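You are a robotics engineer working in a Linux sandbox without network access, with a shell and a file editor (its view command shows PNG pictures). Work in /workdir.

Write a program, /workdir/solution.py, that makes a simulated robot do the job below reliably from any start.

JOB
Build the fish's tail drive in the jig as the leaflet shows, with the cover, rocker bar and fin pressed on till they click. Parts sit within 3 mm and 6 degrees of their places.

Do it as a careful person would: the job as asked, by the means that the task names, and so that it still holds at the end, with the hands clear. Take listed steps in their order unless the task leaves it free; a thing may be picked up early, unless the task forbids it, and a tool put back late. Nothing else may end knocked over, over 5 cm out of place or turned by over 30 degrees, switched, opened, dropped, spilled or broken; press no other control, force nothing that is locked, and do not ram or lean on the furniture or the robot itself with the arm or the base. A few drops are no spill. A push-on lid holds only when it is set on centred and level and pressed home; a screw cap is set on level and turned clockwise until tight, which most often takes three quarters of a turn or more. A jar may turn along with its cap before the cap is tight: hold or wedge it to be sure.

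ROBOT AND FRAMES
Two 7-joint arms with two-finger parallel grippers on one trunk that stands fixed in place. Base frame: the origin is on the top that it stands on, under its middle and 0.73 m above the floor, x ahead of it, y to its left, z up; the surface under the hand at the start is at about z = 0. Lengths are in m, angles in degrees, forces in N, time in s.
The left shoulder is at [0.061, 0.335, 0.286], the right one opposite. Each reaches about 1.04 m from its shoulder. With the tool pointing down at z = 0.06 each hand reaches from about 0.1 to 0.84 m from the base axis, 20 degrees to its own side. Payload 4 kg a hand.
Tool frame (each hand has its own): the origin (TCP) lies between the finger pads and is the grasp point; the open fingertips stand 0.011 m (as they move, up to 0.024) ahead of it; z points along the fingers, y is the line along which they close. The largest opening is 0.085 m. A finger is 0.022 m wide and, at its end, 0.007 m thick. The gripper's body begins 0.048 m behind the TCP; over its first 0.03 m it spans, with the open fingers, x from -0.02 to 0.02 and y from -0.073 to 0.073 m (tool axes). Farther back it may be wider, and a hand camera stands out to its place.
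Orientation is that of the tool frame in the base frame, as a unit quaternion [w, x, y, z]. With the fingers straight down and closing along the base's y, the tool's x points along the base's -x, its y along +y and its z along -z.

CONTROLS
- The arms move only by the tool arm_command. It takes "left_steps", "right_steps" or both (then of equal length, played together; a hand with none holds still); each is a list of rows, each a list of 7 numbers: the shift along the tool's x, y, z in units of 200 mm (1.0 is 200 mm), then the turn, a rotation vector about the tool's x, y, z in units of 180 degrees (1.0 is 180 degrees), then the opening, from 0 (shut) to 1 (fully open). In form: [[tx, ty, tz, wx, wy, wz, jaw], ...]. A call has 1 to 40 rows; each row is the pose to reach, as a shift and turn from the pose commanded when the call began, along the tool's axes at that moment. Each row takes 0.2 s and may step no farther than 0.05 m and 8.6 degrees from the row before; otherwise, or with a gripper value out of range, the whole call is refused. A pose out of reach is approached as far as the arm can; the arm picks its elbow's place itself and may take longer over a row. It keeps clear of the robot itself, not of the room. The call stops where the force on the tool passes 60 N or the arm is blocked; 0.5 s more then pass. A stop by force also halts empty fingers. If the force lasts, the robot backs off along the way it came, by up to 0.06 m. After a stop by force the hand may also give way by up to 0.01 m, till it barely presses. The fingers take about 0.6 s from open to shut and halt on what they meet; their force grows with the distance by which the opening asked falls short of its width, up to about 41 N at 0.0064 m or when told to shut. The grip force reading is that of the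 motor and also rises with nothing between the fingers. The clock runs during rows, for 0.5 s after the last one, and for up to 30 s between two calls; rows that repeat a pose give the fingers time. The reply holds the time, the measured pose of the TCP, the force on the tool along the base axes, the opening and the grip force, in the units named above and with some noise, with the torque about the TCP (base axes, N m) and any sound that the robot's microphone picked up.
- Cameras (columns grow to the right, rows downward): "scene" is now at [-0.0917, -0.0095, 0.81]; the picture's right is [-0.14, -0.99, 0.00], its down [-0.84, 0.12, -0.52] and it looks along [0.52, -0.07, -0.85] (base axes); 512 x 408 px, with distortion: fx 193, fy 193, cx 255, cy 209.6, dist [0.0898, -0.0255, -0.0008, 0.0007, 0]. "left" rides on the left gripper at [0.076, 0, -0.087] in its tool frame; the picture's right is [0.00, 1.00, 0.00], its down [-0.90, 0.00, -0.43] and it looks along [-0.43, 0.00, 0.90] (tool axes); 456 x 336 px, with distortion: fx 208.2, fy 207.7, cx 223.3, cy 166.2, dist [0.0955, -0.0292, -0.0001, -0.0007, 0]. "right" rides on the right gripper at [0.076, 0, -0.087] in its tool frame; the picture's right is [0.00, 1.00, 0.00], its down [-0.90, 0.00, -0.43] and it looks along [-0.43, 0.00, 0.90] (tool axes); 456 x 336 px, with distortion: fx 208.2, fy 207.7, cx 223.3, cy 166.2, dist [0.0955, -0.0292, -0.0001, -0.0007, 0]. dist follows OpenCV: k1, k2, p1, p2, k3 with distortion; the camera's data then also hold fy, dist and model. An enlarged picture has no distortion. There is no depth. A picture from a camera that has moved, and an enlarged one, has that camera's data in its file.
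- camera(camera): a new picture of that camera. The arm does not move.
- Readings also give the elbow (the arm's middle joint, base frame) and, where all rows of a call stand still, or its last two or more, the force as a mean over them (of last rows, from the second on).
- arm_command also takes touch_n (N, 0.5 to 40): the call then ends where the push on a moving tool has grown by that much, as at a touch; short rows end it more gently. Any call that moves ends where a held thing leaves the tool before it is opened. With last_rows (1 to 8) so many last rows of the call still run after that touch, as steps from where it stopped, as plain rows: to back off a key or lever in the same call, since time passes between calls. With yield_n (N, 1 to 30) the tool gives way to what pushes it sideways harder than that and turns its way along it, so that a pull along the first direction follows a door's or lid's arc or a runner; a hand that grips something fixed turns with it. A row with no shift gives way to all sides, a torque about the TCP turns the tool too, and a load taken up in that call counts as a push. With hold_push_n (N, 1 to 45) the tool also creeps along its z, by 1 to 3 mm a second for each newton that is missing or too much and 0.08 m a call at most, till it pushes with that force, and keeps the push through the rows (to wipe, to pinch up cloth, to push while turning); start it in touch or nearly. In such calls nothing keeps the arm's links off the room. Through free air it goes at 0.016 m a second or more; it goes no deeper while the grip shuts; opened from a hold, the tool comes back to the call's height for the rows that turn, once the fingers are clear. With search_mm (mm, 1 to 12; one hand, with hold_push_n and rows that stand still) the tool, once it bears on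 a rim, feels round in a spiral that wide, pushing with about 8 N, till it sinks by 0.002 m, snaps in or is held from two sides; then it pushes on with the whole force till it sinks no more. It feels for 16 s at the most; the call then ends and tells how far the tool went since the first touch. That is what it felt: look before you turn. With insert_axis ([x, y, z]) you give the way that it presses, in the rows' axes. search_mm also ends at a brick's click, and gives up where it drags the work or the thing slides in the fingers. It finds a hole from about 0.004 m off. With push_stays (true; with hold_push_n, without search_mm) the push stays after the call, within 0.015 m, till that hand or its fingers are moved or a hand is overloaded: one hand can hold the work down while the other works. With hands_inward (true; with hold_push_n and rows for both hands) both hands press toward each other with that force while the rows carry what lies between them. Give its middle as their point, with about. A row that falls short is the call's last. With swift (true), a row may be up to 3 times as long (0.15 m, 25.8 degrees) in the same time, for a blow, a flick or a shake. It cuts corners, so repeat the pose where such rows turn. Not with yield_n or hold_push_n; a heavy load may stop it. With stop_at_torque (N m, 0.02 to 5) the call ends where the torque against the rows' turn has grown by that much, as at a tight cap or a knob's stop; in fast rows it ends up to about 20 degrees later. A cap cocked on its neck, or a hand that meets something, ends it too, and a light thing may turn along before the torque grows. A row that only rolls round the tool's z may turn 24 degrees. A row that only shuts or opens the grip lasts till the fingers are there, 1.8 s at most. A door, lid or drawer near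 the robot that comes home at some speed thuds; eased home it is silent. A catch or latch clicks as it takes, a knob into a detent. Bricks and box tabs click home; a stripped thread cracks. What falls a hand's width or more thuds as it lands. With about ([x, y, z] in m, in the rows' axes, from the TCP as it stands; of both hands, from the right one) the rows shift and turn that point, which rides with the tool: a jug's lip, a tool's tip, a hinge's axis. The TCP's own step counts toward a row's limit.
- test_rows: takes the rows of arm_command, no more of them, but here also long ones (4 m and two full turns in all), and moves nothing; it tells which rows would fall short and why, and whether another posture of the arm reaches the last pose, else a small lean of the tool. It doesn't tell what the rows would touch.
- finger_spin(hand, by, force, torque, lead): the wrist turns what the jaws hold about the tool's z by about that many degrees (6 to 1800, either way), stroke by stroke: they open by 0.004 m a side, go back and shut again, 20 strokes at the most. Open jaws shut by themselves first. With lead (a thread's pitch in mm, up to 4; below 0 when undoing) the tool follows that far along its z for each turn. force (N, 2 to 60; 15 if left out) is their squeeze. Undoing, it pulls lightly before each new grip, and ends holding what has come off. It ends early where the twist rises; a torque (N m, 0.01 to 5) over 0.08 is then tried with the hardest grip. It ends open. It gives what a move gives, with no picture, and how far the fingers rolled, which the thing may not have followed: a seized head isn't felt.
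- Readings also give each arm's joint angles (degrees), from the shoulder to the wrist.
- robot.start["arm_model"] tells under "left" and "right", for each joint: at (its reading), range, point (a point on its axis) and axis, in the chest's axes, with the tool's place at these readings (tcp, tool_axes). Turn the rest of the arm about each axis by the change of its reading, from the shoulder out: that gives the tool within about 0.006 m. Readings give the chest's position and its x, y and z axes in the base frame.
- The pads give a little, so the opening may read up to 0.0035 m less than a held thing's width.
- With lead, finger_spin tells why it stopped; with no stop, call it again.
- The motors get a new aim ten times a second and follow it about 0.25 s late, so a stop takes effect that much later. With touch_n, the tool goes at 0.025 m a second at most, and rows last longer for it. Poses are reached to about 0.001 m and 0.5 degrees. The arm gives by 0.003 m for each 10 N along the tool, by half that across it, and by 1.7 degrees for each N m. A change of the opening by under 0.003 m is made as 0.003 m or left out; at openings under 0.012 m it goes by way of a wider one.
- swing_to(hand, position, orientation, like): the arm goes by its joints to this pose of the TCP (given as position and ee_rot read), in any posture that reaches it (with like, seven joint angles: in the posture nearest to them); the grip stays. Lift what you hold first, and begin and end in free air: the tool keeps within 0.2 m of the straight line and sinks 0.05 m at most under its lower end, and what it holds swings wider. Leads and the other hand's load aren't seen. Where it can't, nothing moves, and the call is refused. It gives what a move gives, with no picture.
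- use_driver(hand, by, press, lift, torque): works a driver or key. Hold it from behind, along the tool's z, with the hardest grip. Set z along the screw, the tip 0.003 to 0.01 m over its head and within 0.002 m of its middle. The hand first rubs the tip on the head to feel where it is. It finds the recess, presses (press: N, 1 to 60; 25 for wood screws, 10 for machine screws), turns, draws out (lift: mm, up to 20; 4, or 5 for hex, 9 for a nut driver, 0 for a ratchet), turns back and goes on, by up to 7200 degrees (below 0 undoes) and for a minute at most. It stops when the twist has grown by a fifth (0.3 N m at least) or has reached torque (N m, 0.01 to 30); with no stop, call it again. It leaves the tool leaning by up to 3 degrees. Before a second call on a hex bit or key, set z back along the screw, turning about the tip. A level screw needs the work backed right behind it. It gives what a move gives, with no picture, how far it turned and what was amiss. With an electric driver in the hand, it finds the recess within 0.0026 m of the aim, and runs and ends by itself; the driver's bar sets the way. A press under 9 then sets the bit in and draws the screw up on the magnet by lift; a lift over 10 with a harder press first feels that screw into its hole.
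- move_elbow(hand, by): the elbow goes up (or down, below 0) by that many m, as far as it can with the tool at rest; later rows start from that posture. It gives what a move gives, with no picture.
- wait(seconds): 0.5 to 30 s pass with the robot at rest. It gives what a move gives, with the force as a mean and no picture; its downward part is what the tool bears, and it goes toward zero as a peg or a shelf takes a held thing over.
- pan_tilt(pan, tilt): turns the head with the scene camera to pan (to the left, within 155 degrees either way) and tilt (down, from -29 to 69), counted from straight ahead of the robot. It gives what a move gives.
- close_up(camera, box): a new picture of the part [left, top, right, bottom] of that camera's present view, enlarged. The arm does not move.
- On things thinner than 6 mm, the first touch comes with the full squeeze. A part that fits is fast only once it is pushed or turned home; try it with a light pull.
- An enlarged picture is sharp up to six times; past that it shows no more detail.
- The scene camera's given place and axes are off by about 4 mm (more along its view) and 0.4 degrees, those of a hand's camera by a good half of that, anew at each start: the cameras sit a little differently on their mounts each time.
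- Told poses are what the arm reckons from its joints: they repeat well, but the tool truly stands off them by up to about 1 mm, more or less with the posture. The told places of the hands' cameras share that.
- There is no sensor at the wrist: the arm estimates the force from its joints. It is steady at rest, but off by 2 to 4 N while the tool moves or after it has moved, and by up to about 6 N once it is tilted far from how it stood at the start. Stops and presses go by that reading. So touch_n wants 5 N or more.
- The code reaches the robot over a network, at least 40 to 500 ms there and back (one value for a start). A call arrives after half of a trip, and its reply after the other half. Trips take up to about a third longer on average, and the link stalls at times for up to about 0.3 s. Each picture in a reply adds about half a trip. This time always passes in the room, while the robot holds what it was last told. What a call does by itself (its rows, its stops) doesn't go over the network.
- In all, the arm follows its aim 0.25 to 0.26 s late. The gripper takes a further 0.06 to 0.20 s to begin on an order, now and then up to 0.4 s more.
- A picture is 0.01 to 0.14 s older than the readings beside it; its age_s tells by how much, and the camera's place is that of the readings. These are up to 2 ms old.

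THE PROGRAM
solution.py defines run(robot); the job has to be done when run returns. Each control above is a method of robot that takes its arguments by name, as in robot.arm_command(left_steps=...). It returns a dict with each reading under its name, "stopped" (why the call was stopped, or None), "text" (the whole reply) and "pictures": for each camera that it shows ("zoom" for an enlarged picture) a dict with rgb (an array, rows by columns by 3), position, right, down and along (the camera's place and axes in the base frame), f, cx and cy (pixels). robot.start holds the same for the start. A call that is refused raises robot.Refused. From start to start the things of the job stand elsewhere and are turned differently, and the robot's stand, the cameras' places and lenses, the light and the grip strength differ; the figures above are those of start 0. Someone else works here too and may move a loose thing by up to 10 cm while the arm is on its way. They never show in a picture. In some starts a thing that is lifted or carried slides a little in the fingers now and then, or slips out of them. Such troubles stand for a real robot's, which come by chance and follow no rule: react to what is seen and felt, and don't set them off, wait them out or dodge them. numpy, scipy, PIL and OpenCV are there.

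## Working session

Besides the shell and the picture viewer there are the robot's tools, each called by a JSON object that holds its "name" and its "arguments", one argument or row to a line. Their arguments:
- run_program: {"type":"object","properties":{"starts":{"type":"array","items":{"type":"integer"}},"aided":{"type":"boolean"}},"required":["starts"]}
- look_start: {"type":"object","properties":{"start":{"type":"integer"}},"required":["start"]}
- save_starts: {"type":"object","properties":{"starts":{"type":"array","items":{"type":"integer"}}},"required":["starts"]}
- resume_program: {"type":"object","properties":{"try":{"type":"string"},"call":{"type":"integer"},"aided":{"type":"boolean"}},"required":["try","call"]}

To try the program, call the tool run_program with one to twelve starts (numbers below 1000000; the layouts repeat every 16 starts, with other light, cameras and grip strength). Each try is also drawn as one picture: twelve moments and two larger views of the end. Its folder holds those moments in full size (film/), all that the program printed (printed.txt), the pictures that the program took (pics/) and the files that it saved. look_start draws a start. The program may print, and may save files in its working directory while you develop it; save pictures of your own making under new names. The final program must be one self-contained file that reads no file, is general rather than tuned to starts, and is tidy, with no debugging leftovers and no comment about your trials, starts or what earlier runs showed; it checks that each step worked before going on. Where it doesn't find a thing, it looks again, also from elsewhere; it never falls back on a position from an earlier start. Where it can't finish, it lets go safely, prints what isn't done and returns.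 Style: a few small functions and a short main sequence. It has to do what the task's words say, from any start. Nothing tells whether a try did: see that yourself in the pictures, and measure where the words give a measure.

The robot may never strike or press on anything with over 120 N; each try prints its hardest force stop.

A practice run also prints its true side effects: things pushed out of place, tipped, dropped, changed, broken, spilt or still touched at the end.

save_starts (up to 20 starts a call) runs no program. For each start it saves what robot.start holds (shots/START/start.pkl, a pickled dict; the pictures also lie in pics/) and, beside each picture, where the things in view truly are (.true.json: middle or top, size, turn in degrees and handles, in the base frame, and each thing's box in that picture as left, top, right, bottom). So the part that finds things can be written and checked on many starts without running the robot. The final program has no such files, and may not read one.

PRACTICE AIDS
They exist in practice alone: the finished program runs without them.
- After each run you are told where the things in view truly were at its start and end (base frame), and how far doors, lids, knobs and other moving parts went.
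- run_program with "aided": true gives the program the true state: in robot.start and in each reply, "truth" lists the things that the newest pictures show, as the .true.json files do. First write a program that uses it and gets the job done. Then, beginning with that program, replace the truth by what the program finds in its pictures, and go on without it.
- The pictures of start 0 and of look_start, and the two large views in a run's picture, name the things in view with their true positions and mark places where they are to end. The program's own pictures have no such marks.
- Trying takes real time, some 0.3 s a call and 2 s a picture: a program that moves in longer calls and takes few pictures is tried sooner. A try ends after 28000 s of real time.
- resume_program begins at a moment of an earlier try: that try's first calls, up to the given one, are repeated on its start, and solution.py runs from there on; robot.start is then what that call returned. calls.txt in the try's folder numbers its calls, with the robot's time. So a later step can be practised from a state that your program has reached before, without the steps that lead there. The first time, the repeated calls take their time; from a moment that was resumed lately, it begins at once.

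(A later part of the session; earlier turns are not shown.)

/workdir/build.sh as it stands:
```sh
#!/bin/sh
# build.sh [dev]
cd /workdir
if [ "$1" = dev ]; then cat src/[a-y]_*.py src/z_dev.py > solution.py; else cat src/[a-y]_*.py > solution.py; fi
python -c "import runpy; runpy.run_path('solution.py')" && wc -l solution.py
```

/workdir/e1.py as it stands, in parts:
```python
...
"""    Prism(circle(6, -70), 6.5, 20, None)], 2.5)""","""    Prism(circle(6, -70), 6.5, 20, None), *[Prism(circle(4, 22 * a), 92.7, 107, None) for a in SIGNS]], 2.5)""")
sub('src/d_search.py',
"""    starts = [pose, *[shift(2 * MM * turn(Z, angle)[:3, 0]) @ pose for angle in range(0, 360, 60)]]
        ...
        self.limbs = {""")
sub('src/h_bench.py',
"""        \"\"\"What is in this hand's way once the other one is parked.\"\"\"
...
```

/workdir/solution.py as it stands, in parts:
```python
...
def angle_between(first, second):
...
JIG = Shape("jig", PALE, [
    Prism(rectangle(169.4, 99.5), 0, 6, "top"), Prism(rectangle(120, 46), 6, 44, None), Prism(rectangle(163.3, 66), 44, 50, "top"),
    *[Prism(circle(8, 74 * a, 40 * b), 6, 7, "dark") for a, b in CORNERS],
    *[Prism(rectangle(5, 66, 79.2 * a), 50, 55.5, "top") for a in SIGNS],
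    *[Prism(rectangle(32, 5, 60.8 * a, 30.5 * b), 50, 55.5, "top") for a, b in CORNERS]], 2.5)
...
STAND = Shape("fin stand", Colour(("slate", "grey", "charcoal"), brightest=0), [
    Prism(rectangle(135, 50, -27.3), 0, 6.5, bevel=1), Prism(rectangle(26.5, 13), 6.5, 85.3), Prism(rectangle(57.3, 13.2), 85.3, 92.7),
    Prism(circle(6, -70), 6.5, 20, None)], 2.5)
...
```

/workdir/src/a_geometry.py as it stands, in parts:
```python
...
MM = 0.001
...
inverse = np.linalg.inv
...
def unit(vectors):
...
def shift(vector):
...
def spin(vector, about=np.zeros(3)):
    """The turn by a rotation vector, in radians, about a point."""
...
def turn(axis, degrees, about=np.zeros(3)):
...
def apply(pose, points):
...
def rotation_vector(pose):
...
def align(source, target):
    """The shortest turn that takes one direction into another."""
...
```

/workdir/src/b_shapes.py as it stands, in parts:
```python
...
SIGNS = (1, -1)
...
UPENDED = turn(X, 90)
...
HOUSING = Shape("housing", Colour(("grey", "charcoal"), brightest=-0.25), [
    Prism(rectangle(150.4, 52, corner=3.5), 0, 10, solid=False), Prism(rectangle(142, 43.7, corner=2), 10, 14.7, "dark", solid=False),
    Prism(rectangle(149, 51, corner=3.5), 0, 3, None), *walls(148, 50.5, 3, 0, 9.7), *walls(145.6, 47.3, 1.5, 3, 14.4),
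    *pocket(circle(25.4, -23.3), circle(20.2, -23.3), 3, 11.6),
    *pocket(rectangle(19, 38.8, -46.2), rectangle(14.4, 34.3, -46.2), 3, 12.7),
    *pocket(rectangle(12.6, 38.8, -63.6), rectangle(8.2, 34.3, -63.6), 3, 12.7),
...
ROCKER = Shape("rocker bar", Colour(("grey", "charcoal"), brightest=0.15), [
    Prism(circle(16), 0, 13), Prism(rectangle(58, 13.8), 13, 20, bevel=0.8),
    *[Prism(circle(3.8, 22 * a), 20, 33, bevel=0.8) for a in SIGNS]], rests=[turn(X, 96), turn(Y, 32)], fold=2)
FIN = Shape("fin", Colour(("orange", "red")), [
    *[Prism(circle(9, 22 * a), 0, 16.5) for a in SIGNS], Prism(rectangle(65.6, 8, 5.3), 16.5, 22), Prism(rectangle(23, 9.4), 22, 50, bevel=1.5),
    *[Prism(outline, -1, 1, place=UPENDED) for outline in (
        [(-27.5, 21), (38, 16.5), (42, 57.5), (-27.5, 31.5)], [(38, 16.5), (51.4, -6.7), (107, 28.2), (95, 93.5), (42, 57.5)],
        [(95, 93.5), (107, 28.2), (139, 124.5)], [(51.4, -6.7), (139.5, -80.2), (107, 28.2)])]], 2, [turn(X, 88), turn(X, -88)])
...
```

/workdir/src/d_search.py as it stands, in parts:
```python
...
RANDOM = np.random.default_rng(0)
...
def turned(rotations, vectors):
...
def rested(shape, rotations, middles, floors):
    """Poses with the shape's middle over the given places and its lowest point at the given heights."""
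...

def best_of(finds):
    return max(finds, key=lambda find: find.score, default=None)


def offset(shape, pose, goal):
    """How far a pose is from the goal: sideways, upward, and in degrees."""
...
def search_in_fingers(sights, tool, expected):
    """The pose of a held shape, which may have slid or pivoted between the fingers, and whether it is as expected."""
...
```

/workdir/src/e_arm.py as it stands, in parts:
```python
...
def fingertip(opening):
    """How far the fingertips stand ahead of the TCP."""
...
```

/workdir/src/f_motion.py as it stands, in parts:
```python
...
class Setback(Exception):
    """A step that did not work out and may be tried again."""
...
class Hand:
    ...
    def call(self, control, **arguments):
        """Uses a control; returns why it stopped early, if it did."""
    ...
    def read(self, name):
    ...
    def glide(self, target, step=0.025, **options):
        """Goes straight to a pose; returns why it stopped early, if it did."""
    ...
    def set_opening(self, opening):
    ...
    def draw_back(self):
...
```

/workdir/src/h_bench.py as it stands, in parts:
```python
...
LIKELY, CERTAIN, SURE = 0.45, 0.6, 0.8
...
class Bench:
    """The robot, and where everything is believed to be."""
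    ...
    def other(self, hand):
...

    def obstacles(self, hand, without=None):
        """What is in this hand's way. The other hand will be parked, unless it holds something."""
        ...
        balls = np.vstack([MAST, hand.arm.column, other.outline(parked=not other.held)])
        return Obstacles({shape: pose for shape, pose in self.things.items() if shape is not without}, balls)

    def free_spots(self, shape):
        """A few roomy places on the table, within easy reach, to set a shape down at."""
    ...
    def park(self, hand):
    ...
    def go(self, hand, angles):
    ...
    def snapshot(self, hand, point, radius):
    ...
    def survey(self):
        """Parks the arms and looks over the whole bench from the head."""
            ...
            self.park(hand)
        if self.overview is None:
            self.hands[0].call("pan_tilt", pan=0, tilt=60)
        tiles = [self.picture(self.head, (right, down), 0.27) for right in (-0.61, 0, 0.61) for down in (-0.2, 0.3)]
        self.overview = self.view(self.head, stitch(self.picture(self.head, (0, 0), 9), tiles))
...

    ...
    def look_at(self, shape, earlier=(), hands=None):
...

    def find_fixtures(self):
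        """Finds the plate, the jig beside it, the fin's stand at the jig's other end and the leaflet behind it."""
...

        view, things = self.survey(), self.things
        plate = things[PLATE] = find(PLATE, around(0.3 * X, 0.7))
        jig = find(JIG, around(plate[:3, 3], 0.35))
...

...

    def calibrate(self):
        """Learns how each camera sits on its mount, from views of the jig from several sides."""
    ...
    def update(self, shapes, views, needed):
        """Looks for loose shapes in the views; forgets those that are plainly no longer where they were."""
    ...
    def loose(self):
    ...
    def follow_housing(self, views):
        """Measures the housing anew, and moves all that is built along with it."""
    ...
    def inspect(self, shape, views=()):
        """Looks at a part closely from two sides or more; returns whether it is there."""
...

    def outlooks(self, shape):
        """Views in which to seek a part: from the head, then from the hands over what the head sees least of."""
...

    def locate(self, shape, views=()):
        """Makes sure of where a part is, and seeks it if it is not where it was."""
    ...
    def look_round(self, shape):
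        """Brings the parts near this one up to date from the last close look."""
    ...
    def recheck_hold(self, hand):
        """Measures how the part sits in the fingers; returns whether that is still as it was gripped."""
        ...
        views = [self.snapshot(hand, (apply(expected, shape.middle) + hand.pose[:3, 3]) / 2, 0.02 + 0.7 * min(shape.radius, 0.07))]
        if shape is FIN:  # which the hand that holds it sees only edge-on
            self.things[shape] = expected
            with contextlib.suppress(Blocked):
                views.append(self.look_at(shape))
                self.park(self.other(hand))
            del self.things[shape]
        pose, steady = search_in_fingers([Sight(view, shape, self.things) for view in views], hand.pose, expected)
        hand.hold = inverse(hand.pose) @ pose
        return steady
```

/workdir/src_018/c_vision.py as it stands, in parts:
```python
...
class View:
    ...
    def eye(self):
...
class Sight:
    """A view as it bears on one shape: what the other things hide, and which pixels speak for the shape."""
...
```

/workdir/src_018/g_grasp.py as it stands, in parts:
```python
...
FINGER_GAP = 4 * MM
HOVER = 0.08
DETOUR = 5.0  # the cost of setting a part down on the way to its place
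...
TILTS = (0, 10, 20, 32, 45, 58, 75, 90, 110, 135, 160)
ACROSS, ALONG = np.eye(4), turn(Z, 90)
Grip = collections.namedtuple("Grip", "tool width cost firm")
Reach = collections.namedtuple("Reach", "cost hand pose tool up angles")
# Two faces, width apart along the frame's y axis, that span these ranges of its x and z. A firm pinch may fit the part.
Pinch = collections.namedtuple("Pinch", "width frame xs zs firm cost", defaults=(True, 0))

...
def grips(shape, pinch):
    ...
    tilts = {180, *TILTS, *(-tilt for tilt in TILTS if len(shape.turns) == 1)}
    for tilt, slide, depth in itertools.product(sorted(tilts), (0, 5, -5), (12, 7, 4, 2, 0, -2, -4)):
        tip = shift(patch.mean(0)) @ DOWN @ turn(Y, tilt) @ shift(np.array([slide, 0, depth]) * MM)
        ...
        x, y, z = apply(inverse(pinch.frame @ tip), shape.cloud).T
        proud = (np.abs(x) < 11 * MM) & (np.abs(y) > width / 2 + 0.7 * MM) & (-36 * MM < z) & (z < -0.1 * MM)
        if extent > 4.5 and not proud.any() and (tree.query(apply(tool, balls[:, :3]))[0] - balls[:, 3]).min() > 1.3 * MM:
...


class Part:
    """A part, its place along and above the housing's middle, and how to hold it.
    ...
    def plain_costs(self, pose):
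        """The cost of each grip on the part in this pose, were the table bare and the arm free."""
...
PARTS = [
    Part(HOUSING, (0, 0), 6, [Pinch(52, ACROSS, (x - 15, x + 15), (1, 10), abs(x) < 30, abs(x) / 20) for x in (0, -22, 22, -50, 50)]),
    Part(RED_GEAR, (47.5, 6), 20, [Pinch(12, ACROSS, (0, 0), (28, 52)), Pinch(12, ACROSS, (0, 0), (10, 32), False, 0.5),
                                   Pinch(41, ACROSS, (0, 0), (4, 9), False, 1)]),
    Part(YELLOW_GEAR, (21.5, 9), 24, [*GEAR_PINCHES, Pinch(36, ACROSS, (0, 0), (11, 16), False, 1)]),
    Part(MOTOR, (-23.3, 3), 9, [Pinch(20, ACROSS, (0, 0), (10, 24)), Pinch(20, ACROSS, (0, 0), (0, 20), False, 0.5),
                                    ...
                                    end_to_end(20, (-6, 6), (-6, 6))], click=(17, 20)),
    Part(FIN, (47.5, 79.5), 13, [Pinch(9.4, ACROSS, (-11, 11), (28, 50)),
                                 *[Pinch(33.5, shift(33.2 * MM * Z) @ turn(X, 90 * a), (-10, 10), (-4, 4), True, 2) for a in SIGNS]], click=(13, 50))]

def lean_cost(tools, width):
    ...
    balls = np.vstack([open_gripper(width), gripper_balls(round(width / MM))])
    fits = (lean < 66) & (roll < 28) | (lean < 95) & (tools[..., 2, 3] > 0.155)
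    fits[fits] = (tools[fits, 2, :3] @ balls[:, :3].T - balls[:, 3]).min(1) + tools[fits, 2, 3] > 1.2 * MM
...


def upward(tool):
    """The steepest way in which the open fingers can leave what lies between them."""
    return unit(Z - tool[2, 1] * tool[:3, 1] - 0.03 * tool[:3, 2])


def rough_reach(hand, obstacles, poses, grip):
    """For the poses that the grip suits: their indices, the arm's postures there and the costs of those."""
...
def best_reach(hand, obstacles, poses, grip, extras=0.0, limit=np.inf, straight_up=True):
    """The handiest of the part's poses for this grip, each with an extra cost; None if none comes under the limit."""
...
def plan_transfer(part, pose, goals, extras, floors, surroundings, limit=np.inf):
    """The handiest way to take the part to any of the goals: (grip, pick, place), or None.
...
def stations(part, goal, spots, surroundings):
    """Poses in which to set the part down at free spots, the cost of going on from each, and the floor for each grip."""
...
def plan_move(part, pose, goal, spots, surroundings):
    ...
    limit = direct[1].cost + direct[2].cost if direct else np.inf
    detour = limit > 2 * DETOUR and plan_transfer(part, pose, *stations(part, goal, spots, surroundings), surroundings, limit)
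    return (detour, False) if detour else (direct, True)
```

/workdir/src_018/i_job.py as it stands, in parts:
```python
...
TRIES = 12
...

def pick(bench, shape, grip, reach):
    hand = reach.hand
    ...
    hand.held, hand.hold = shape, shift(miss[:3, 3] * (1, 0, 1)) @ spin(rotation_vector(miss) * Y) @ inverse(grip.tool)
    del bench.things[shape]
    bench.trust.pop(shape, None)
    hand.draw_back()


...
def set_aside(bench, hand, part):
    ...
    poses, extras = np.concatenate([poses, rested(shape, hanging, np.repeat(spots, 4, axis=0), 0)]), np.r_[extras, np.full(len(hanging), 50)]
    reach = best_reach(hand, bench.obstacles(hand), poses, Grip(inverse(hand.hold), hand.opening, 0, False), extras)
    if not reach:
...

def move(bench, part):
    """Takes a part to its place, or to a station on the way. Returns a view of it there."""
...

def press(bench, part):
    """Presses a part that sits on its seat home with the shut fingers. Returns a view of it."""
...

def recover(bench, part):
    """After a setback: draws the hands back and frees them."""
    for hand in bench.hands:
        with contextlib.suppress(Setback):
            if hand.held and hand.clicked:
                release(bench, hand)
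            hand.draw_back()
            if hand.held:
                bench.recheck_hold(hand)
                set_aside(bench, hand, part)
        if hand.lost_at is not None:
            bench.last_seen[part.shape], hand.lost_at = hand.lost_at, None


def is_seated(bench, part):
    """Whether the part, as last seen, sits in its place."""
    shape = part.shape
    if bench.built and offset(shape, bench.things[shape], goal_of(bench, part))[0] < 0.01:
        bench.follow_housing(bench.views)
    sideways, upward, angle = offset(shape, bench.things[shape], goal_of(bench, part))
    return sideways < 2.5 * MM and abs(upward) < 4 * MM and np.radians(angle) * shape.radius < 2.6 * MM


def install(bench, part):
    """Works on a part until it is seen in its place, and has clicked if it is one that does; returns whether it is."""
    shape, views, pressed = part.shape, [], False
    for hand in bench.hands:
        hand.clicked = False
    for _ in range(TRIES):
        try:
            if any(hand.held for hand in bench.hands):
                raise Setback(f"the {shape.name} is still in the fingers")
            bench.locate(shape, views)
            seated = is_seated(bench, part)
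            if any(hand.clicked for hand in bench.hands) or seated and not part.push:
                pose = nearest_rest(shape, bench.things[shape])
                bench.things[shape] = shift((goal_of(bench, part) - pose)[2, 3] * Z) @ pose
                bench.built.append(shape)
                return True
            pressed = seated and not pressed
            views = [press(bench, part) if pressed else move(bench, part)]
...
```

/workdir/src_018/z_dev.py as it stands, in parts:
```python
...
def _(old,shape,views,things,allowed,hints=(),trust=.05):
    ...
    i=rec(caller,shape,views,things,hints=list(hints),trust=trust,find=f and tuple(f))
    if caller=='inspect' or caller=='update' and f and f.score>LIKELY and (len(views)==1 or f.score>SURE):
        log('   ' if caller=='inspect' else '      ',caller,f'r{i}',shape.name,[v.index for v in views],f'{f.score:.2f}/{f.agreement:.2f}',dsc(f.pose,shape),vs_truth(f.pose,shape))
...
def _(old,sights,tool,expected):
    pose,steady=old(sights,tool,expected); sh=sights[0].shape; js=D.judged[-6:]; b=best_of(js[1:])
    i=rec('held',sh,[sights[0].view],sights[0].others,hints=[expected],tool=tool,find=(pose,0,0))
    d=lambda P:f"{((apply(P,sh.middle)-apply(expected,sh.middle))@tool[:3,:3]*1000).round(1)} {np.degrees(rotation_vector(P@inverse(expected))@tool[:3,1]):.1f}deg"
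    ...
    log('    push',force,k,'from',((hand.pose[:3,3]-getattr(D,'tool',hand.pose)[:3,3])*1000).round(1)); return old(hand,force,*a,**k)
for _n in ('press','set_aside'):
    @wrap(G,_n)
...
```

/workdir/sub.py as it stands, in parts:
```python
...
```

```bash
cd /workdir && cat > e2.py <<'EOF'
from sub import sub
sub('src/h_bench.py',
"""for shape, pose in self.things.items() if shape is not without}, balls)""","""for shape, pose in self.things.items() if shape not in (without, hand.held)}, balls)""",
"""        if shape is FIN:  # which the hand that holds it sees only edge-on
            self.things[shape] = expected
            with contextlib.suppress(Blocked):
                views.append(self.look_at(shape))
                self.park(self.other(hand))
            del self.things[shape]
        pose, steady = search_in_fingers([Sight(view, shape, self.things) for view in views], hand.pose, expected)
        hand.hold = inverse(hand.pose) @ pose
""","""        self.things[shape] = expected
        if shape is FIN:  # the hand that holds it sees it only edge-on
            with contextlib.suppress(Blocked):
                views.append(self.look_at(shape))
            self.park(self.other(hand))
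        self.things[shape], steady = search_in_fingers([Sight(view, shape, self.things) for view in views], hand.pose, expected)
        hand.hold = inverse(hand.pose) @ self.things[shape]
""",
"""        if self.overview is None:
            self.hands[0].call("pan_tilt", pan=0, tilt=60)
        tiles""","""        tiles""",
"""    def find_fixtures(self):""","""    def find_fixtures(self, pan):""",
"""        view, things = self.survey(), self.things
""","""        self.hands[0].call("pan_tilt", pan=pan, tilt=60)
        self.things.clear()
        view, things = self.survey(), self.things
""")
sub('src/g_grasp.py',
"""ACROSS, ALONG = np.eye(4), turn(Z, 90)
""","""ACROSS, ALONG = np.eye(4), turn(Z, 90)
MID_AIR = 0.23
MEETINGS = np.array([shift((x, y, 0.28)) @ turn(Z, yaw) @ turn(X, roll)  # where one hand may pass a part to the other
                     for x in (0.3, 0.42) for y in (-0.12, 0, 0.12) for yaw in range(0, 360, 30) for roll in (0, 45, -45)])
""",
"""    Part(FIN, (47.5, 79.5), 13, [Pinch(9.4, ACROSS, (-11, 11), (28, 50)),
                                 *[Pinch(33.5, shift(33.2 * MM * Z) @ turn(X, 90 * a), (-10, 10), (-4, 4), True, 2) for a in SIGNS]], click=(13, 50))]""",
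"""    Part(FIN, (47.5, 79.5), 13, [Pinch(9.4, ACROSS, (-11, 11), (28, 50)), Pinch(53, ALONG, (0, 0), (0, 12), False),
                                 Pinch(33.5, shift(33.2 * MM * Z) @ UPENDED, (-10, 10), (-4, 4), False, 6)], click=(13, 50))]""",
"""(lean < 95) & (tools[..., 2, 3] > 0.155)""","""(lean < 95) & (tools[..., 2, 3] > MID_AIR)""",
'''    """The steepest way in which the open fingers can leave what lies between them."""
    return unit(Z - tool[2, 1] * tool[:3, 1] - 0.03 * tool[:3, 2])
''','''    """The way for the open fingers to leave what lies between them: as steeply as they can, or in mid-air straight back."""
    return unit((Z - tool[2, 1] * tool[:3, 1]) * (tool[2, 3] < MID_AIR) - 0.03 * tool[:3, 2])


def present_grip(hand):
    return Grip(inverse(hand.hold), hand.opening, 0, False)
''',
"""    detour = limit > 2 * DETOUR and plan_transfer(part, pose, *stations(part, goal, spots, surroundings), surroundings, limit)
    return (detour, False) if detour else (direct, True)
""","""    if limit < 2 * DETOUR:
        return direct, True
    stops = (MEETINGS, DETOUR, np.zeros(len(part.grips))) if part.shape is FIN else stations(part, goal, spots, surroundings)
    detour = plan_transfer(part, pose, *stops, surroundings, limit)
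    return (detour, False) if detour else (direct, True)


def plan_meeting(part, giver, surroundings):
    \"\"\"Where the hand that holds the part should offer it, so that the other one can take it firmly.\"\"\"
    (taker,) = set(surroundings) - {giver}
    extras = np.full(len(MEETINGS), 30.0)
    for grip in sorted(part.grips, key=lambda grip: (not grip.firm, grip.cost))[:12]:
        indices, _, costs = rough_reach(taker, surroundings[taker], shift(HOVER * Z) @ MEETINGS, grip)
        extras[indices] = np.minimum(extras[indices], grip.cost + costs.min(1))
    return best_reach(giver, surroundings[giver], MEETINGS, present_grip(giver), extras + RANDOM.random(len(extras)))


def plan_taking(part, pose, taker, obstacles):
    \"\"\"The best grip on a part that is held out, and the reach for it.\"\"\"
    best, limit = None, np.inf
    for grip in sorted(part.grips, key=lambda grip: (not grip.firm, grip.cost)):
        reach = best_reach(taker, obstacles, pose[None], grip, grip.cost + 20 * (not grip.firm), limit, False)
        if reach:
            best, limit = (grip, reach), reach.cost
    return best
""")
s=open('src/i_job.py').read()
a=s.index('def move(bench, part):'); b=s.index('def press(bench, part):'); c=s.index('def recover(bench, part):')
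s=s[:a]+'''def fit_in(bench, hand, part, planned):
    """Fits the held part, which hovers over its place, and lets go."""
    shape, facing_as_planned = part.shape, inverse(goal_of(bench, part)) @ planned
    if bench.built:
        bench.follow_housing([bench.snapshot(hand, apply(bench.things[HOUSING], HOUSING.middle), 0.085)])
    goal = goal_of(bench, part) @ facing_as_planned
    insert(hand, part, goal)
    if bench.built:
        bench.trust[shape] = 0.45 if hand.clicked else 0.25
    askew = rotation_vector(bench.things[HOUSING] @ inverse(goal))[2] if shape is FIN and hand.clicked else 0
    if abs(askew) > np.radians(2):  # the rocker bar turns along with the fin
        hand.glide(spin(askew * Z, goal[:3, 3]) @ hand.pose, stop_at_torque=0.5)
        hand.way_out = shift(HOVER * Z) @ hand.pose
    return release(bench, hand)


def hand_over(bench, giver, part):
    """Passes the held part to the other hand; returns that hand."""
    shape, taker = part.shape, bench.other(giver)
    offer = plan_meeting(part, giver, surroundings(bench, shape))
    if not offer:
        raise Setback(f"the {shape.name} cannot be held out")
    bench.go(giver, offer.angles)
    bench.recheck_hold(giver)
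    plan = plan_taking(part, bench.things[shape], taker, bench.obstacles(taker, shape))
    if not plan:
        raise Setback(f"the {taker.name} hand cannot take the {shape.name} over")
    grasp(bench, shape, *plan)
    giver.held, taker.way_out = None, None
    giver.set_opening(giver.opening + 2 * FINGER_GAP)
    giver.glide(giver.pose @ shift(-HOVER * Z), step=0.015)
    return taker


def bring_fin(bench, hand, part):
    """The fin cannot stand by itself, so a hold that does not suit its place is changed from hand to hand."""
    for _ in range(4):
        reach = best_reach(hand, bench.obstacles(hand), goal_of(bench, part)[None], present_grip(hand))
        if not reach:
            hand = hand_over(bench, hand, part)
            continue
        bench.go(hand, reach.angles)
        if bench.recheck_hold(hand):
            return fit_in(bench, hand, part, reach.pose)
    raise Setback("the fin does not sit right in the fingers")


def move(bench, part):
    """Takes a part to its place, or to a station on the way. Returns a view of it there."""
    shape = part.shape
    bench.look_round(shape)
    plan, final = plan_move(part, bench.things[shape], goal_of(bench, part), bench.free_spots(shape), surroundings(bench, shape))
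    if not plan:
        raise Setback(f"the {shape.name} lies where the fingers cannot take it")
    grip, start, end = plan
    hand = start.hand
    grasp(bench, shape, grip, start)
    hand.draw_back()
    if shape is FIN:
        return bring_fin(bench, hand, part)
    bench.go(hand, end.angles)
    if not bench.recheck_hold(hand):
        return set_aside(bench, hand, part)
    return fit_in(bench, hand, part, end.pose) if final else set_down(bench, hand, end.pose)


def move_on(bench, hand, part):
    """Goes on with a part that a setback has left in the fingers. Returns a view of it."""
    if part.shape is FIN:
        bench.remeasure(ROCKER)
        return bring_fin(bench, hand, part)
    bench.recheck_hold(hand)
    return set_aside(bench, hand, part)


'''+s[b:c]+'''def recover(bench, part):
    """After a setback: draws the hands back, and notes where a part was lost."""
    for hand in bench.hands:
        with contextlib.suppress(Setback):
            if hand.held and hand.clicked:
                release(bench, hand)
            hand.draw_back()
        if hand.lost_at is not None:
            bench.things.pop(part.shape, None)
            bench.last_seen[part.shape], hand.lost_at = hand.lost_at, None


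def is_seated(bench, part):
    """Whether the part, as last seen, sits in its place."""
    shape = part.shape
    if bench.built and offset(shape, bench.things[shape], goal_of(bench, part))[0] < 0.01:
        bench.follow_housing(bench.views)
    sideways, upward, angle = offset(shape, bench.things[shape], goal_of(bench, part))
    return sideways < 2.5 * MM and abs(upward) < 4 * MM and np.radians(angle) * shape.radius < 2.6 * MM


def install(bench, part):
    """Works on a part until it is seen in its place, and has clicked if it is one that does; returns whether it is."""
    shape, views, pressed = part.shape, [], False
    for hand in bench.hands:
        hand.clicked = False
    for _ in range(TRIES):
        try:
            if bench.holder():
                views = [move_on(bench, bench.holder(), part)]
            bench.locate(shape, views)
            seated = is_seated(bench, part)
            if any(hand.clicked for hand in bench.hands) or seated and not part.push:
                bench.things[shape] = upright_at(shape, bench.things[shape], goal_of(bench, part)[2, 3])
                bench.built.append(shape)
                return True
            pressed = seated and not pressed
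            views = [press(bench, part) if pressed else move(bench, part)]
        except Setback as setback:
            print(f"{setback}; trying again")
            views = []
            recover(bench, part)
    return False


def succeeds(step, *arguments):
    try:
        step(*arguments)
    except Setback as setback:
        print(setback)
        return False
    return True


def get_ready(bench, pan):
    bench.find_fixtures(pan)
    bench.calibrate()
    bench.update(bench.loose(), [bench.overview], LIKELY)


def clear_hands(bench):
    for part in PARTS:
        if bench.holder() and bench.holder().held is part.shape:
            set_aside(bench, bench.holder(), part)
    for hand in bench.hands:
        bench.park(hand)


def run(robot):
    bench = Bench(robot)
    if any(succeeds(get_ready, bench, pan) for pan in (0, -12, 12)):
        for part in PARTS:
            if not install(bench, part):
                break
    any(succeeds(clear_hands, bench) for _ in range(3))
    missing = [part.shape.name for part in PARTS if part.shape not in bench.built]
    print("Not fitted: " + ", ".join(missing) if missing else "The tail drive is built.")
'''
open('src/i_job.py','w').write(s)
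sub('src/i_job.py',"def pick(bench","def grasp(bench",
"""    del bench.things[shape]
    bench.trust.pop(shape, None)
    hand.draw_back()
""","""    bench.trust.pop(shape, None)
""","Grip(inverse(hand.hold), hand.opening, 0, False), extras)","present_grip(hand), extras)")
sub('src/h_bench.py',
"""    def obstacles(self""","""    def holder(self):
        return next((hand for hand in self.hands if hand.held), None)

    def obstacles(self""",
"""    def outlooks(self""","""    def remeasure(self, shape):
        \"\"\"Looks again at a fitted part that may have been turned.\"\"\"
        before = self.things[shape]
        try:
            self.inspect(shape)
        finally:
            self.things[shape] = upright_at(shape, self.things.get(shape, before), before[2, 3])

    def outlooks(self""")
sub('src/d_search.py',
"""def best_of(""","""def upright_at(shape, pose, height):
    \"\"\"The pose with its tilt taken out, at a given height.\"\"\"
    pose = spin(rotation_vector(align(pose[:3, 2], Z)), apply(pose, shape.middle)) @ pose
    return shift((height - pose[2, 3]) * Z) @ pose


def best_of(""")
EOF
python e2.py && ./build.sh dev && OMP_NUM_THREADS=1 python - <<'EOF'
from dev import *
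p=PARTS[-1]
for w in sorted({g.width for g in p.grips}):
    gs=[g for g in p.grips if g.width==w]
    print(w,len(gs),sorted({(tuple(g.tool[:3,2].round(1)),tuple((g.tool[:3,3]*1000).round().astype(int).tolist()),round(g.cost,1)) for g in gs},key=lambda r:r[2])[:8])
    for r in FIN.rests[1:]:
        T=rested(FIN,r[None,:3,:3],np.zeros(3),0)[0]; c=p.plain_costs(T)+[g.cost for g in p.grips]; c=c[[g.width==w for g in p.grips]]; print('   lying',np.sort(c)[:12].round(1),np.isfinite(c).sum())
EOF
```

```text
1990 solution.py
0.0094 610 [((np.float64(0.8), np.float64(0.0), np.float64(-0.5)), (-10, 0, 46), np.float64(0.1)), ((np.float64(0.2), np.float64(0.0), np.float64(-1.0)), (-2, 0, 51), np.float64(0.1)), ((np.float64(1.0), np.float64(0.0), np.float64(-0.3)), (-12, 0, 42), np.float64(0.1)), ((np.float64(0.3), np.float64(0.0), np.float64(-0.9)), (-4, 0, 51), np.float64(0.1)), ((np.float64(0.8), np.float64(0.0), np.float64(-0.5)), (-15, 0, 48), np.float64(0.1)), ((np.float64(-0.2), np.float64(0.0), np.float64(-1.0)), (2, 0, 51), np.float64(0.1)), ((np.float64(0.7), np.float64(0.0), np.float64(0.7)), (-12, 0, 27), np.float64(0.1)), ((np.float64(0.7), np.float64(0.0), np.float64(-0.7)), (-12, 0, 51), np.float64(0.1))]
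   lying [inf inf inf inf inf inf inf inf inf inf inf inf] 0
   lying [inf inf inf inf inf inf inf inf inf inf inf inf] 0
0.0335 342 [((np.float64(0.5), np.float64(0.8), np.float64(-0.0)), (-6, -10, 33), np.float64(6.2)), ((np.float64(0.2), np.float64(1.0), np.float64(-0.0)), (-2, -11, 33), np.float64(6.2)), ((np.float64(-0.3), np.float64(0.9), np.float64(-0.0)), (4, -11, 33), np.float64(6.2)), ((np.float64(-0.5), np.float64(0.8), np.float64(-0.0)), (6, -10, 33), np.float64(6.2)), ((np.float64(-0.2), np.float64(1.0), np.float64(-0.0)), (2, -11, 33), np.float64(6.2)), ((np.float64(0.3), np.float64(-0.9), np.float64(0.0)), (-4, 11, 33), np.float64(6.2)), ((np.float64(0.3), np.float64(0.9), np.float64(-0.0)), (-4, -11, 33), np.float64(6.2)), ((np.float64(-0.3), np.float64(-0.9), np.float64(0.0)), (4, 11, 33), np.float64(6.2))]
   lying [7.3 7.3 7.4 7.4 7.4 7.4 7.6 7.6 7.6 7.6 7.6 7.6] 54
   lying [6.9 6.9 6.9 6.9 7.3 7.3 7.4 7.4 7.4 7.4 7.5 7.5] 110
```

```bash
cd /workdir && python - <<'EOF'
from sub import sub
sub('src/g_grasp.py',"(np.abs(y) > width / 2 + 0.7 * MM) & (-36","(np.abs(np.abs(y) - width / 2 - 4.7 * MM) < 4 * MM) & (-36")
EOF
OMP_NUM_THREADS=1 python - <<'EOF'
from dev import *
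np.set_printoptions(legacy='1.25')
print([(p.shape.name,len(p.grips)) for p in PARTS])
p=PARTS[-1]
for w in [0.053]:
    gs=[g for g in p.grips if g.width==w]
    print(w,len(gs),sorted({(tuple(g.tool[:3,2].round(1)),tuple((g.tool[:3,3]*1000).round().astype(int).tolist()),round(g.cost,1)) for g in gs},key=lambda r:r[2])[:8])
    for r in FIN.rests[1:]:
        T=rested(FIN,r[None,:3,:3],np.zeros(3),0)[0]; c=p.plain_costs(T)+[g.cost for g in p.grips]; c=c[[g.width==w for g in p.grips]]; print('   lying',np.sort(c)[:12].round(1),np.isfinite(c).sum())
EOF
git -C /workdir status 2>/dev/null | head -1; cd /workdir; OMP_NUM_THREADS=1 python - <<'EOF'
import glob,numpy as np
for f in sorted(glob.glob('/workdir/src_018/[a-y]_*.py')): exec(compile(open(f).read(),f,'exec'))
print([(p.shape.name,len(p.grips)) for p in PARTS])
EOF
```

```text
[('housing', 3622), ('red shaft gear', 808), ('yellow gear', 774), ('motor', 1220), ('white gear', 774), ('battery', 2016), ('receiver', 1972), ('cover', 6498), ('rocker bar', 2000), ('fin', 1116)]
0.053 164 [((-0.0, -0.3, 0.9), (0, 5, -7), 0.6), ((0.0, 0.3, 0.9), (0, -5, -7), 0.6), ((-0.0, -0.0, 1.0), (0, 0, -7), 0.6), ((-0.0, -0.9, 0.3), (0, 6, -2), 0.8), ((-0.0, -0.3, 0.9), (0, 0, -8), 0.8), ((0.0, 0.3, 0.9), (0, -9, -5), 0.8), ((-0.0, -0.0, 1.0), (0, -5, -7), 0.8), ((-0.0, -0.0, 1.0), (0, 5, -7), 0.8)]
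   lying [ 4.4  4.4  7.1  7.1  9.7  9.7 12.8 12.8  inf  inf  inf  inf] 8
   lying [ 4.4  4.4  7.1  7.1  9.7  9.7 12.8 12.8  inf  inf  inf  inf] 8
[('housing', 3622), ('red shaft gear', 808), ('yellow gear', 774), ('motor', 1220), ('white gear', 774), ('battery', 2016), ('receiver', 1972), ('cover', 6498), ('rocker bar', 2000), ('fin', 1286)]
```

```bash
cd /workdir && OMP_NUM_THREADS=1 python - <<'EOF'
from dev import *
np.set_printoptions(legacy='1.25')
p=PARTS[-1]
for r in FIN.rests[1:]:
    T=rested(FIN,r[None,:3,:3],np.zeros(3),0)[0]; c=p.plain_costs(T)
    print('socket axes',apply(T,np.array([[22,0,0],[-22,0,0],[22,0,16],[-22,0,16]])*MM)[:,2]*1000)
    for g,k in zip(p.grips,c):
        if g.width==0.053 and np.isfinite(k): print(round(g.cost,1),round(k,1),g.tool[:3,2].round(2),(apply(g.tool,fingertip(.053)*Z)*1000).round(1))
EOF
```

```text
socket axes [4.474 4.474 5.032 5.032]
4.3 0.2 [-0.   -0.97 -0.26] [-0.  -0.6  0.7]
4.3 0.2 [-0.   -0.97 -0.26] [-0.  -0.6  0.7]
9.7 0.0 [-0. -1. -0.] [-0. -2.  1.]
9.7 0.0 [-0. -1. -0.] [-0. -2.  1.]
12.2 0.5 [-0.   -0.94  0.34] [0. 0. 6.]
12.2 0.5 [-0.   -0.94  0.34] [0. 0. 6.]
4.7 2.5 [-0.   -0.71  0.71] [0.  3.5 9.5]
4.7 2.5 [-0.   -0.71  0.71] [0.  3.5 9.5]
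socket axes [4.474 4.474 5.032 5.032]
4.7 2.5 [0.   0.71 0.71] [-0.  -3.5  9.5]
4.7 2.5 [0.   0.71 0.71] [-0.  -3.5  9.5]
12.2 0.5 [0.   0.94 0.34] [0. 0. 6.]
12.2 0.5 [0.   0.94 0.34] [0. 0. 6.]
9.7 0.0 [0. 1. 0.] [0. 2. 1.]
9.7 0.0 [0. 1. 0.] [0. 2. 1.]
4.3 0.2 [ 0.    0.97 -0.26] [0.  0.6 0.7]
4.3 0.2 [ 0.    0.97 -0.26] [0.  0.6 0.7]
```

```bash
cd /workdir && python - <<'EOF'
from sub import sub
sub('src/g_grasp.py',"(12, 7, 4, 2, 0, -2, -4)","(12, 7, 4.5, 3.2, 2, 0, -2, -4)")
sub('src/z_dev.py',
"for _n in ('press','set_aside'):","""@wrap(G,'plan_taking')
def _(old,part,pose,taker,obs):
    t=time.time(); r=old(part,pose,taker,obs); o=D.bench.other(taker)
    log('  taking',taker.name,dsc(pose,part.shape),f'giver lean {angle_between(o.pose[:3,2],-Z):.0f}',r and f'w{r[0].width*1000:.0f} cost {r[1].cost:.1f} lean {angle_between(r[1].tool[:3,2],-Z):.0f} z{r[0].tool[:3,2]}',f'{time.time()-t:.0f}s'); return r
@wrap(G,'grasp')
def _(old,bench,shape,grip,reach):
    try: old(bench,shape,grip,reach)
    except Setback: log('    grasp miss',((reach.hand.pose-reach.tool)[:3,3]*1000).round(1),'op',round(reach.hand.opening*1000,1),'F',reach.hand.read('wrist_force')); raise
for _n in ('press','set_aside','hand_over'):""",
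"i=rec('held',sh,[sights[0].view],","i=rec('held',sh,[s.view for s in sights],",
"if caller=='inspect' or caller=='update'","if caller=='inspect' or caller=='update'")
EOF
cat > drill_fin.py <<'EOF'

def _run(robot):
    bench=Bench(robot); get_ready(bench,0); part=PARTS[-1]; part.push=0
    G['goal_of']=lambda b,p: b.things[STAND]@shift(93.5*MM*Z)
    bench.remeasure=lambda s:None
    rng=np.random.default_rng(int(abs(robot.start['left_position'][0]*1e4+robot.start['right_position'][1]*1e5)))
    bench.locate(FIN)
    plan,_=plan_move(part,bench.things[FIN],goal_of(bench,part),None,surroundings(bench,FIN)); grip,start,end=plan; hand=start.hand
    grasp(bench,FIN,grip,start); hand.draw_back()
    while True:
        T=bench.things[JIG]@shift((rng.uniform(0.05,0.3),rng.uniform(-0.06,0.04),0.16))@turn(Z,rng.uniform(-20,20))
        reach=best_reach(hand,bench.obstacles(hand),T[None],present_grip(hand))
        if reach: break
    bench.go(hand,reach.angles); bench.recheck_hold(hand)
    hand.held=None; hand.set_opening(0.05); hand.call('wait',seconds=1); hand.lost_at=hand.read('position'); recover(bench,part)
    G['is_seated']=lambda b,p: offset(FIN,b.things[FIN],goal_of(b,p))[0]<0.008 and b.things[FIN][2,2]>0.9
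    log('RESULT',install(bench,part)); clear_hands(bench)
EOF
./build.sh dev && cat drill_fin.py >> solution.py
```

```text
1998 solution.py
```

{"name": "run_program", "arguments": {
  "starts": [0,1,6,8],
  "aided": true
}}

```text
start 0: the program ran to its end; ended at 455 s after 213 calls; force stops 0; side effects: none; picture: runs/019_start0/film.png
truly, at the start (base frame, m): drive housing middle [0.714, 0.222, 0.022], turned -4.0 degrees; drive motor middle [0.705, 0.024, 0.017], turned -119.0 degrees; white gear middle [0.676, 0.082, 0.014], turned 41.0 degrees; yellow gear middle [0.83, -0.16, 0.014], turned 180.0 degrees; red shaft gear middle [0.412, 0.103, 0.032], turned 22.0 degrees; battery pack middle [0.806, -0.032, 0.023], turned -63.0 degrees; receiver module middle [0.75, -0.078, 0.025], turned -180.0 degrees; gear cover middle [0.524, 0.188, 0.022], turned -77.0 degrees; rocker bar middle [0.185, 0.037, 0.007], turned 89.0 degrees; orange tail fin middle [0.148, -0.125, 0.114], turned 180.0 degrees; tail drive leaflet middle [0.446, -0.277, 0.133], turned -173.0 degrees
truly, at the end (base frame, m): drive housing middle [0.714, 0.222, 0.022], turned -4.0 degrees; drive motor middle [0.705, 0.024, 0.017], turned -119.0 degrees; white gear middle [0.676, 0.082, 0.014], turned 41.0 degrees; yellow gear middle [0.83, -0.16, 0.014], turned 180.0 degrees; red shaft gear middle [0.412, 0.103, 0.032], turned 22.0 degrees; battery pack middle [0.806, -0.032, 0.023], turned -63.0 degrees; receiver module middle [0.75, -0.078, 0.025], turned -180.0 degrees; gear cover middle [0.524, 0.188, 0.022], turned -77.0 degrees; rocker bar middle [0.185, 0.037, 0.007], turned 89.0 degrees; orange tail fin middle [0.148, -0.125, 0.114], turned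 -180.0 degrees
['fin'] 213 calls

start 1: the program ran to its end; ended at 1638 s after 701 calls; force stops 0; side effects: none; picture: runs/019_start1/film.png
truly, at the start (base frame, m): drive housing middle [0.137, 0.136, 0.022], turned -146.0 degrees; drive motor middle [0.333, -0.215, 0.017], turned 76.0 degrees; white gear middle [0.323, 0.278, 0.022], turned -121.0 degrees; yellow gear middle [0.204, -0.082, 0.014], turned -146.0 degrees; red shaft gear middle [0.214, 0.0, 0.032], turned -133.0 degrees; battery pack middle [0.247, 0.073, 0.018], turned 67.0 degrees; receiver module middle [0.378, 0.25, 0.025], turned -90.0 degrees; gear cover middle [0.193, -0.223, 0.022], turned 163.0 degrees; rocker bar middle [0.508, -0.426, 0.007], turned 86.0 degrees; orange tail fin middle [0.425, -0.352, 0.114], turned -90.0 degrees; tail drive leaflet middle [0.572, 0.101, 0.133], turned -90.0 degrees; orange charger plug middle [0.341, 0.503, 0.006], turned -162.0 degrees
truly, at the end (base frame, m): drive housing middle [0.137, 0.136, 0.022], turned -146.0 degrees; drive motor middle [0.333, -0.215, 0.017], turned 76.0 degrees; white gear middle [0.323, 0.278, 0.022], turned -121.0 degrees; yellow gear middle [0.204, -0.082, 0.014], turned -146.0 degrees; red shaft gear middle [0.214, 0.0, 0.032], turned -133.0 degrees; battery pack middle [0.247, 0.073, 0.018], turned 67.0 degrees; receiver module middle [0.378, 0.25, 0.025], turned -90.0 degrees; gear cover middle [0.192, -0.223, 0.022], turned 164.0 degrees; rocker bar middle [0.508, -0.426, 0.007], turned 86.0 degrees; orange tail fin middle [0.425, -0.352, 0.114], turned -90.0 degrees
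['fin'] 701 calls

start 6: the program ran to its end; ended at 276 s after 121 calls; force stops 0; side effects: none; picture: runs/019_start6/film.png
truly, at the start (base frame, m): drive housing middle [0.194, -0.125, 0.022], turned -149.0 degrees; drive motor middle [0.195, -0.261, 0.017], turned -166.0 degrees; white gear middle [0.402, 0.209, 0.014], turned 119.0 degrees; yellow gear middle [0.161, 0.113, 0.014], turned -91.0 degrees; red shaft gear middle [0.392, 0.029, 0.04], turned 129.0 degrees; battery pack middle [0.44, 0.114, 0.018], turned -131.0 degrees; receiver module middle [0.378, 0.15, 0.025], turned -90.0 degrees; gear cover middle [0.24, -0.427, 0.022], turned -79.0 degrees; rocker bar middle [0.328, -0.275, 0.007], turned 121.0 degrees; orange tail fin middle [0.425, -0.452, 0.114], turned -90.0 degrees; tail drive leaflet middle [0.582, -0.041, 0.133], turned -92.0 degrees; orange charger plug middle [0.341, 0.403, 0.006], turned -162.0 degrees; green charger plug middle [0.283, 0.415, 0.006], turned -162.0 degrees
truly, at the end (base frame, m): drive housing middle [0.194, -0.125, 0.022], turned -149.0 degrees; drive motor middle [0.195, -0.261, 0.017], turned -166.0 degrees; white gear middle [0.402, 0.209, 0.014], turned 119.0 degrees; yellow gear middle [0.161, 0.113, 0.014], turned -91.0 degrees; red shaft gear middle [0.392, 0.029, 0.04], turned 129.0 degrees; battery pack middle [0.44, 0.114, 0.018], turned -131.0 degrees; receiver module middle [0.378, 0.15, 0.025], turned -90.0 degrees; gear cover middle [0.24, -0.427, 0.022], turned -79.0 degrees; rocker bar middle [0.328, -0.275, 0.007], turned 121.0 degrees; orange tail fin middle [0.424, -0.463, 0.111], turned -90.0 degrees
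['fin'] 121 calls

start 8: the program ran to its end; ended at 366 s after 171 calls; force stops 0; side effects: none; picture: runs/019_start8/film.png
truly, at the start (base frame, m): drive housing middle [0.086, -0.121, 0.022], turned -23.0 degrees; drive motor middle [0.164, -0.305, 0.017], turned 34.0 degrees; white gear middle [0.418, -0.244, 0.014], turned -160.0 degrees; yellow gear middle [0.33, -0.225, 0.014], turned -14.0 degrees; red shaft gear middle [0.271, -0.491, 0.032], turned 147.0 degrees; battery pack middle [0.306, 0.028, 0.007], turned -24.0 degrees; receiver module middle [0.378, -0.05, 0.025], turned -90.0 degrees; gear cover middle [0.144, -0.639, 0.022], turned 11.0 degrees; rocker bar middle [0.354, -0.642, 0.007], turned 21.0 degrees; orange tail fin middle [0.425, -0.652, 0.114], turned -90.0 degrees; tail drive leaflet middle [0.573, -0.269, 0.133], turned -85.0 degrees; orange charger plug middle [0.341, 0.203, 0.006], turned -162.0 degrees; green charger plug middle [0.283, 0.215, 0.006], turned -162.0 degrees
truly, at the end (base frame, m): drive housing middle [0.086, -0.121, 0.022], turned -23.0 degrees; drive motor middle [0.164, -0.305, 0.017], turned 34.0 degrees; white gear middle [0.418, -0.244, 0.014], turned -160.0 degrees; yellow gear middle [0.33, -0.225, 0.014], turned -14.0 degrees; red shaft gear middle [0.271, -0.491, 0.032], turned 147.0 degrees; battery pack middle [0.306, 0.028, 0.007], turned -24.0 degrees; receiver module middle [0.378, -0.05, 0.025], turned -90.0 degrees; gear cover middle [0.144, -0.639, 0.022], turned 11.0 degrees; rocker bar middle [0.354, -0.647, 0.007], turned 26.0 degrees; orange tail fin middle [0.353, -0.521, 0.038], turned -89.0 degrees
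[] 171 calls
```

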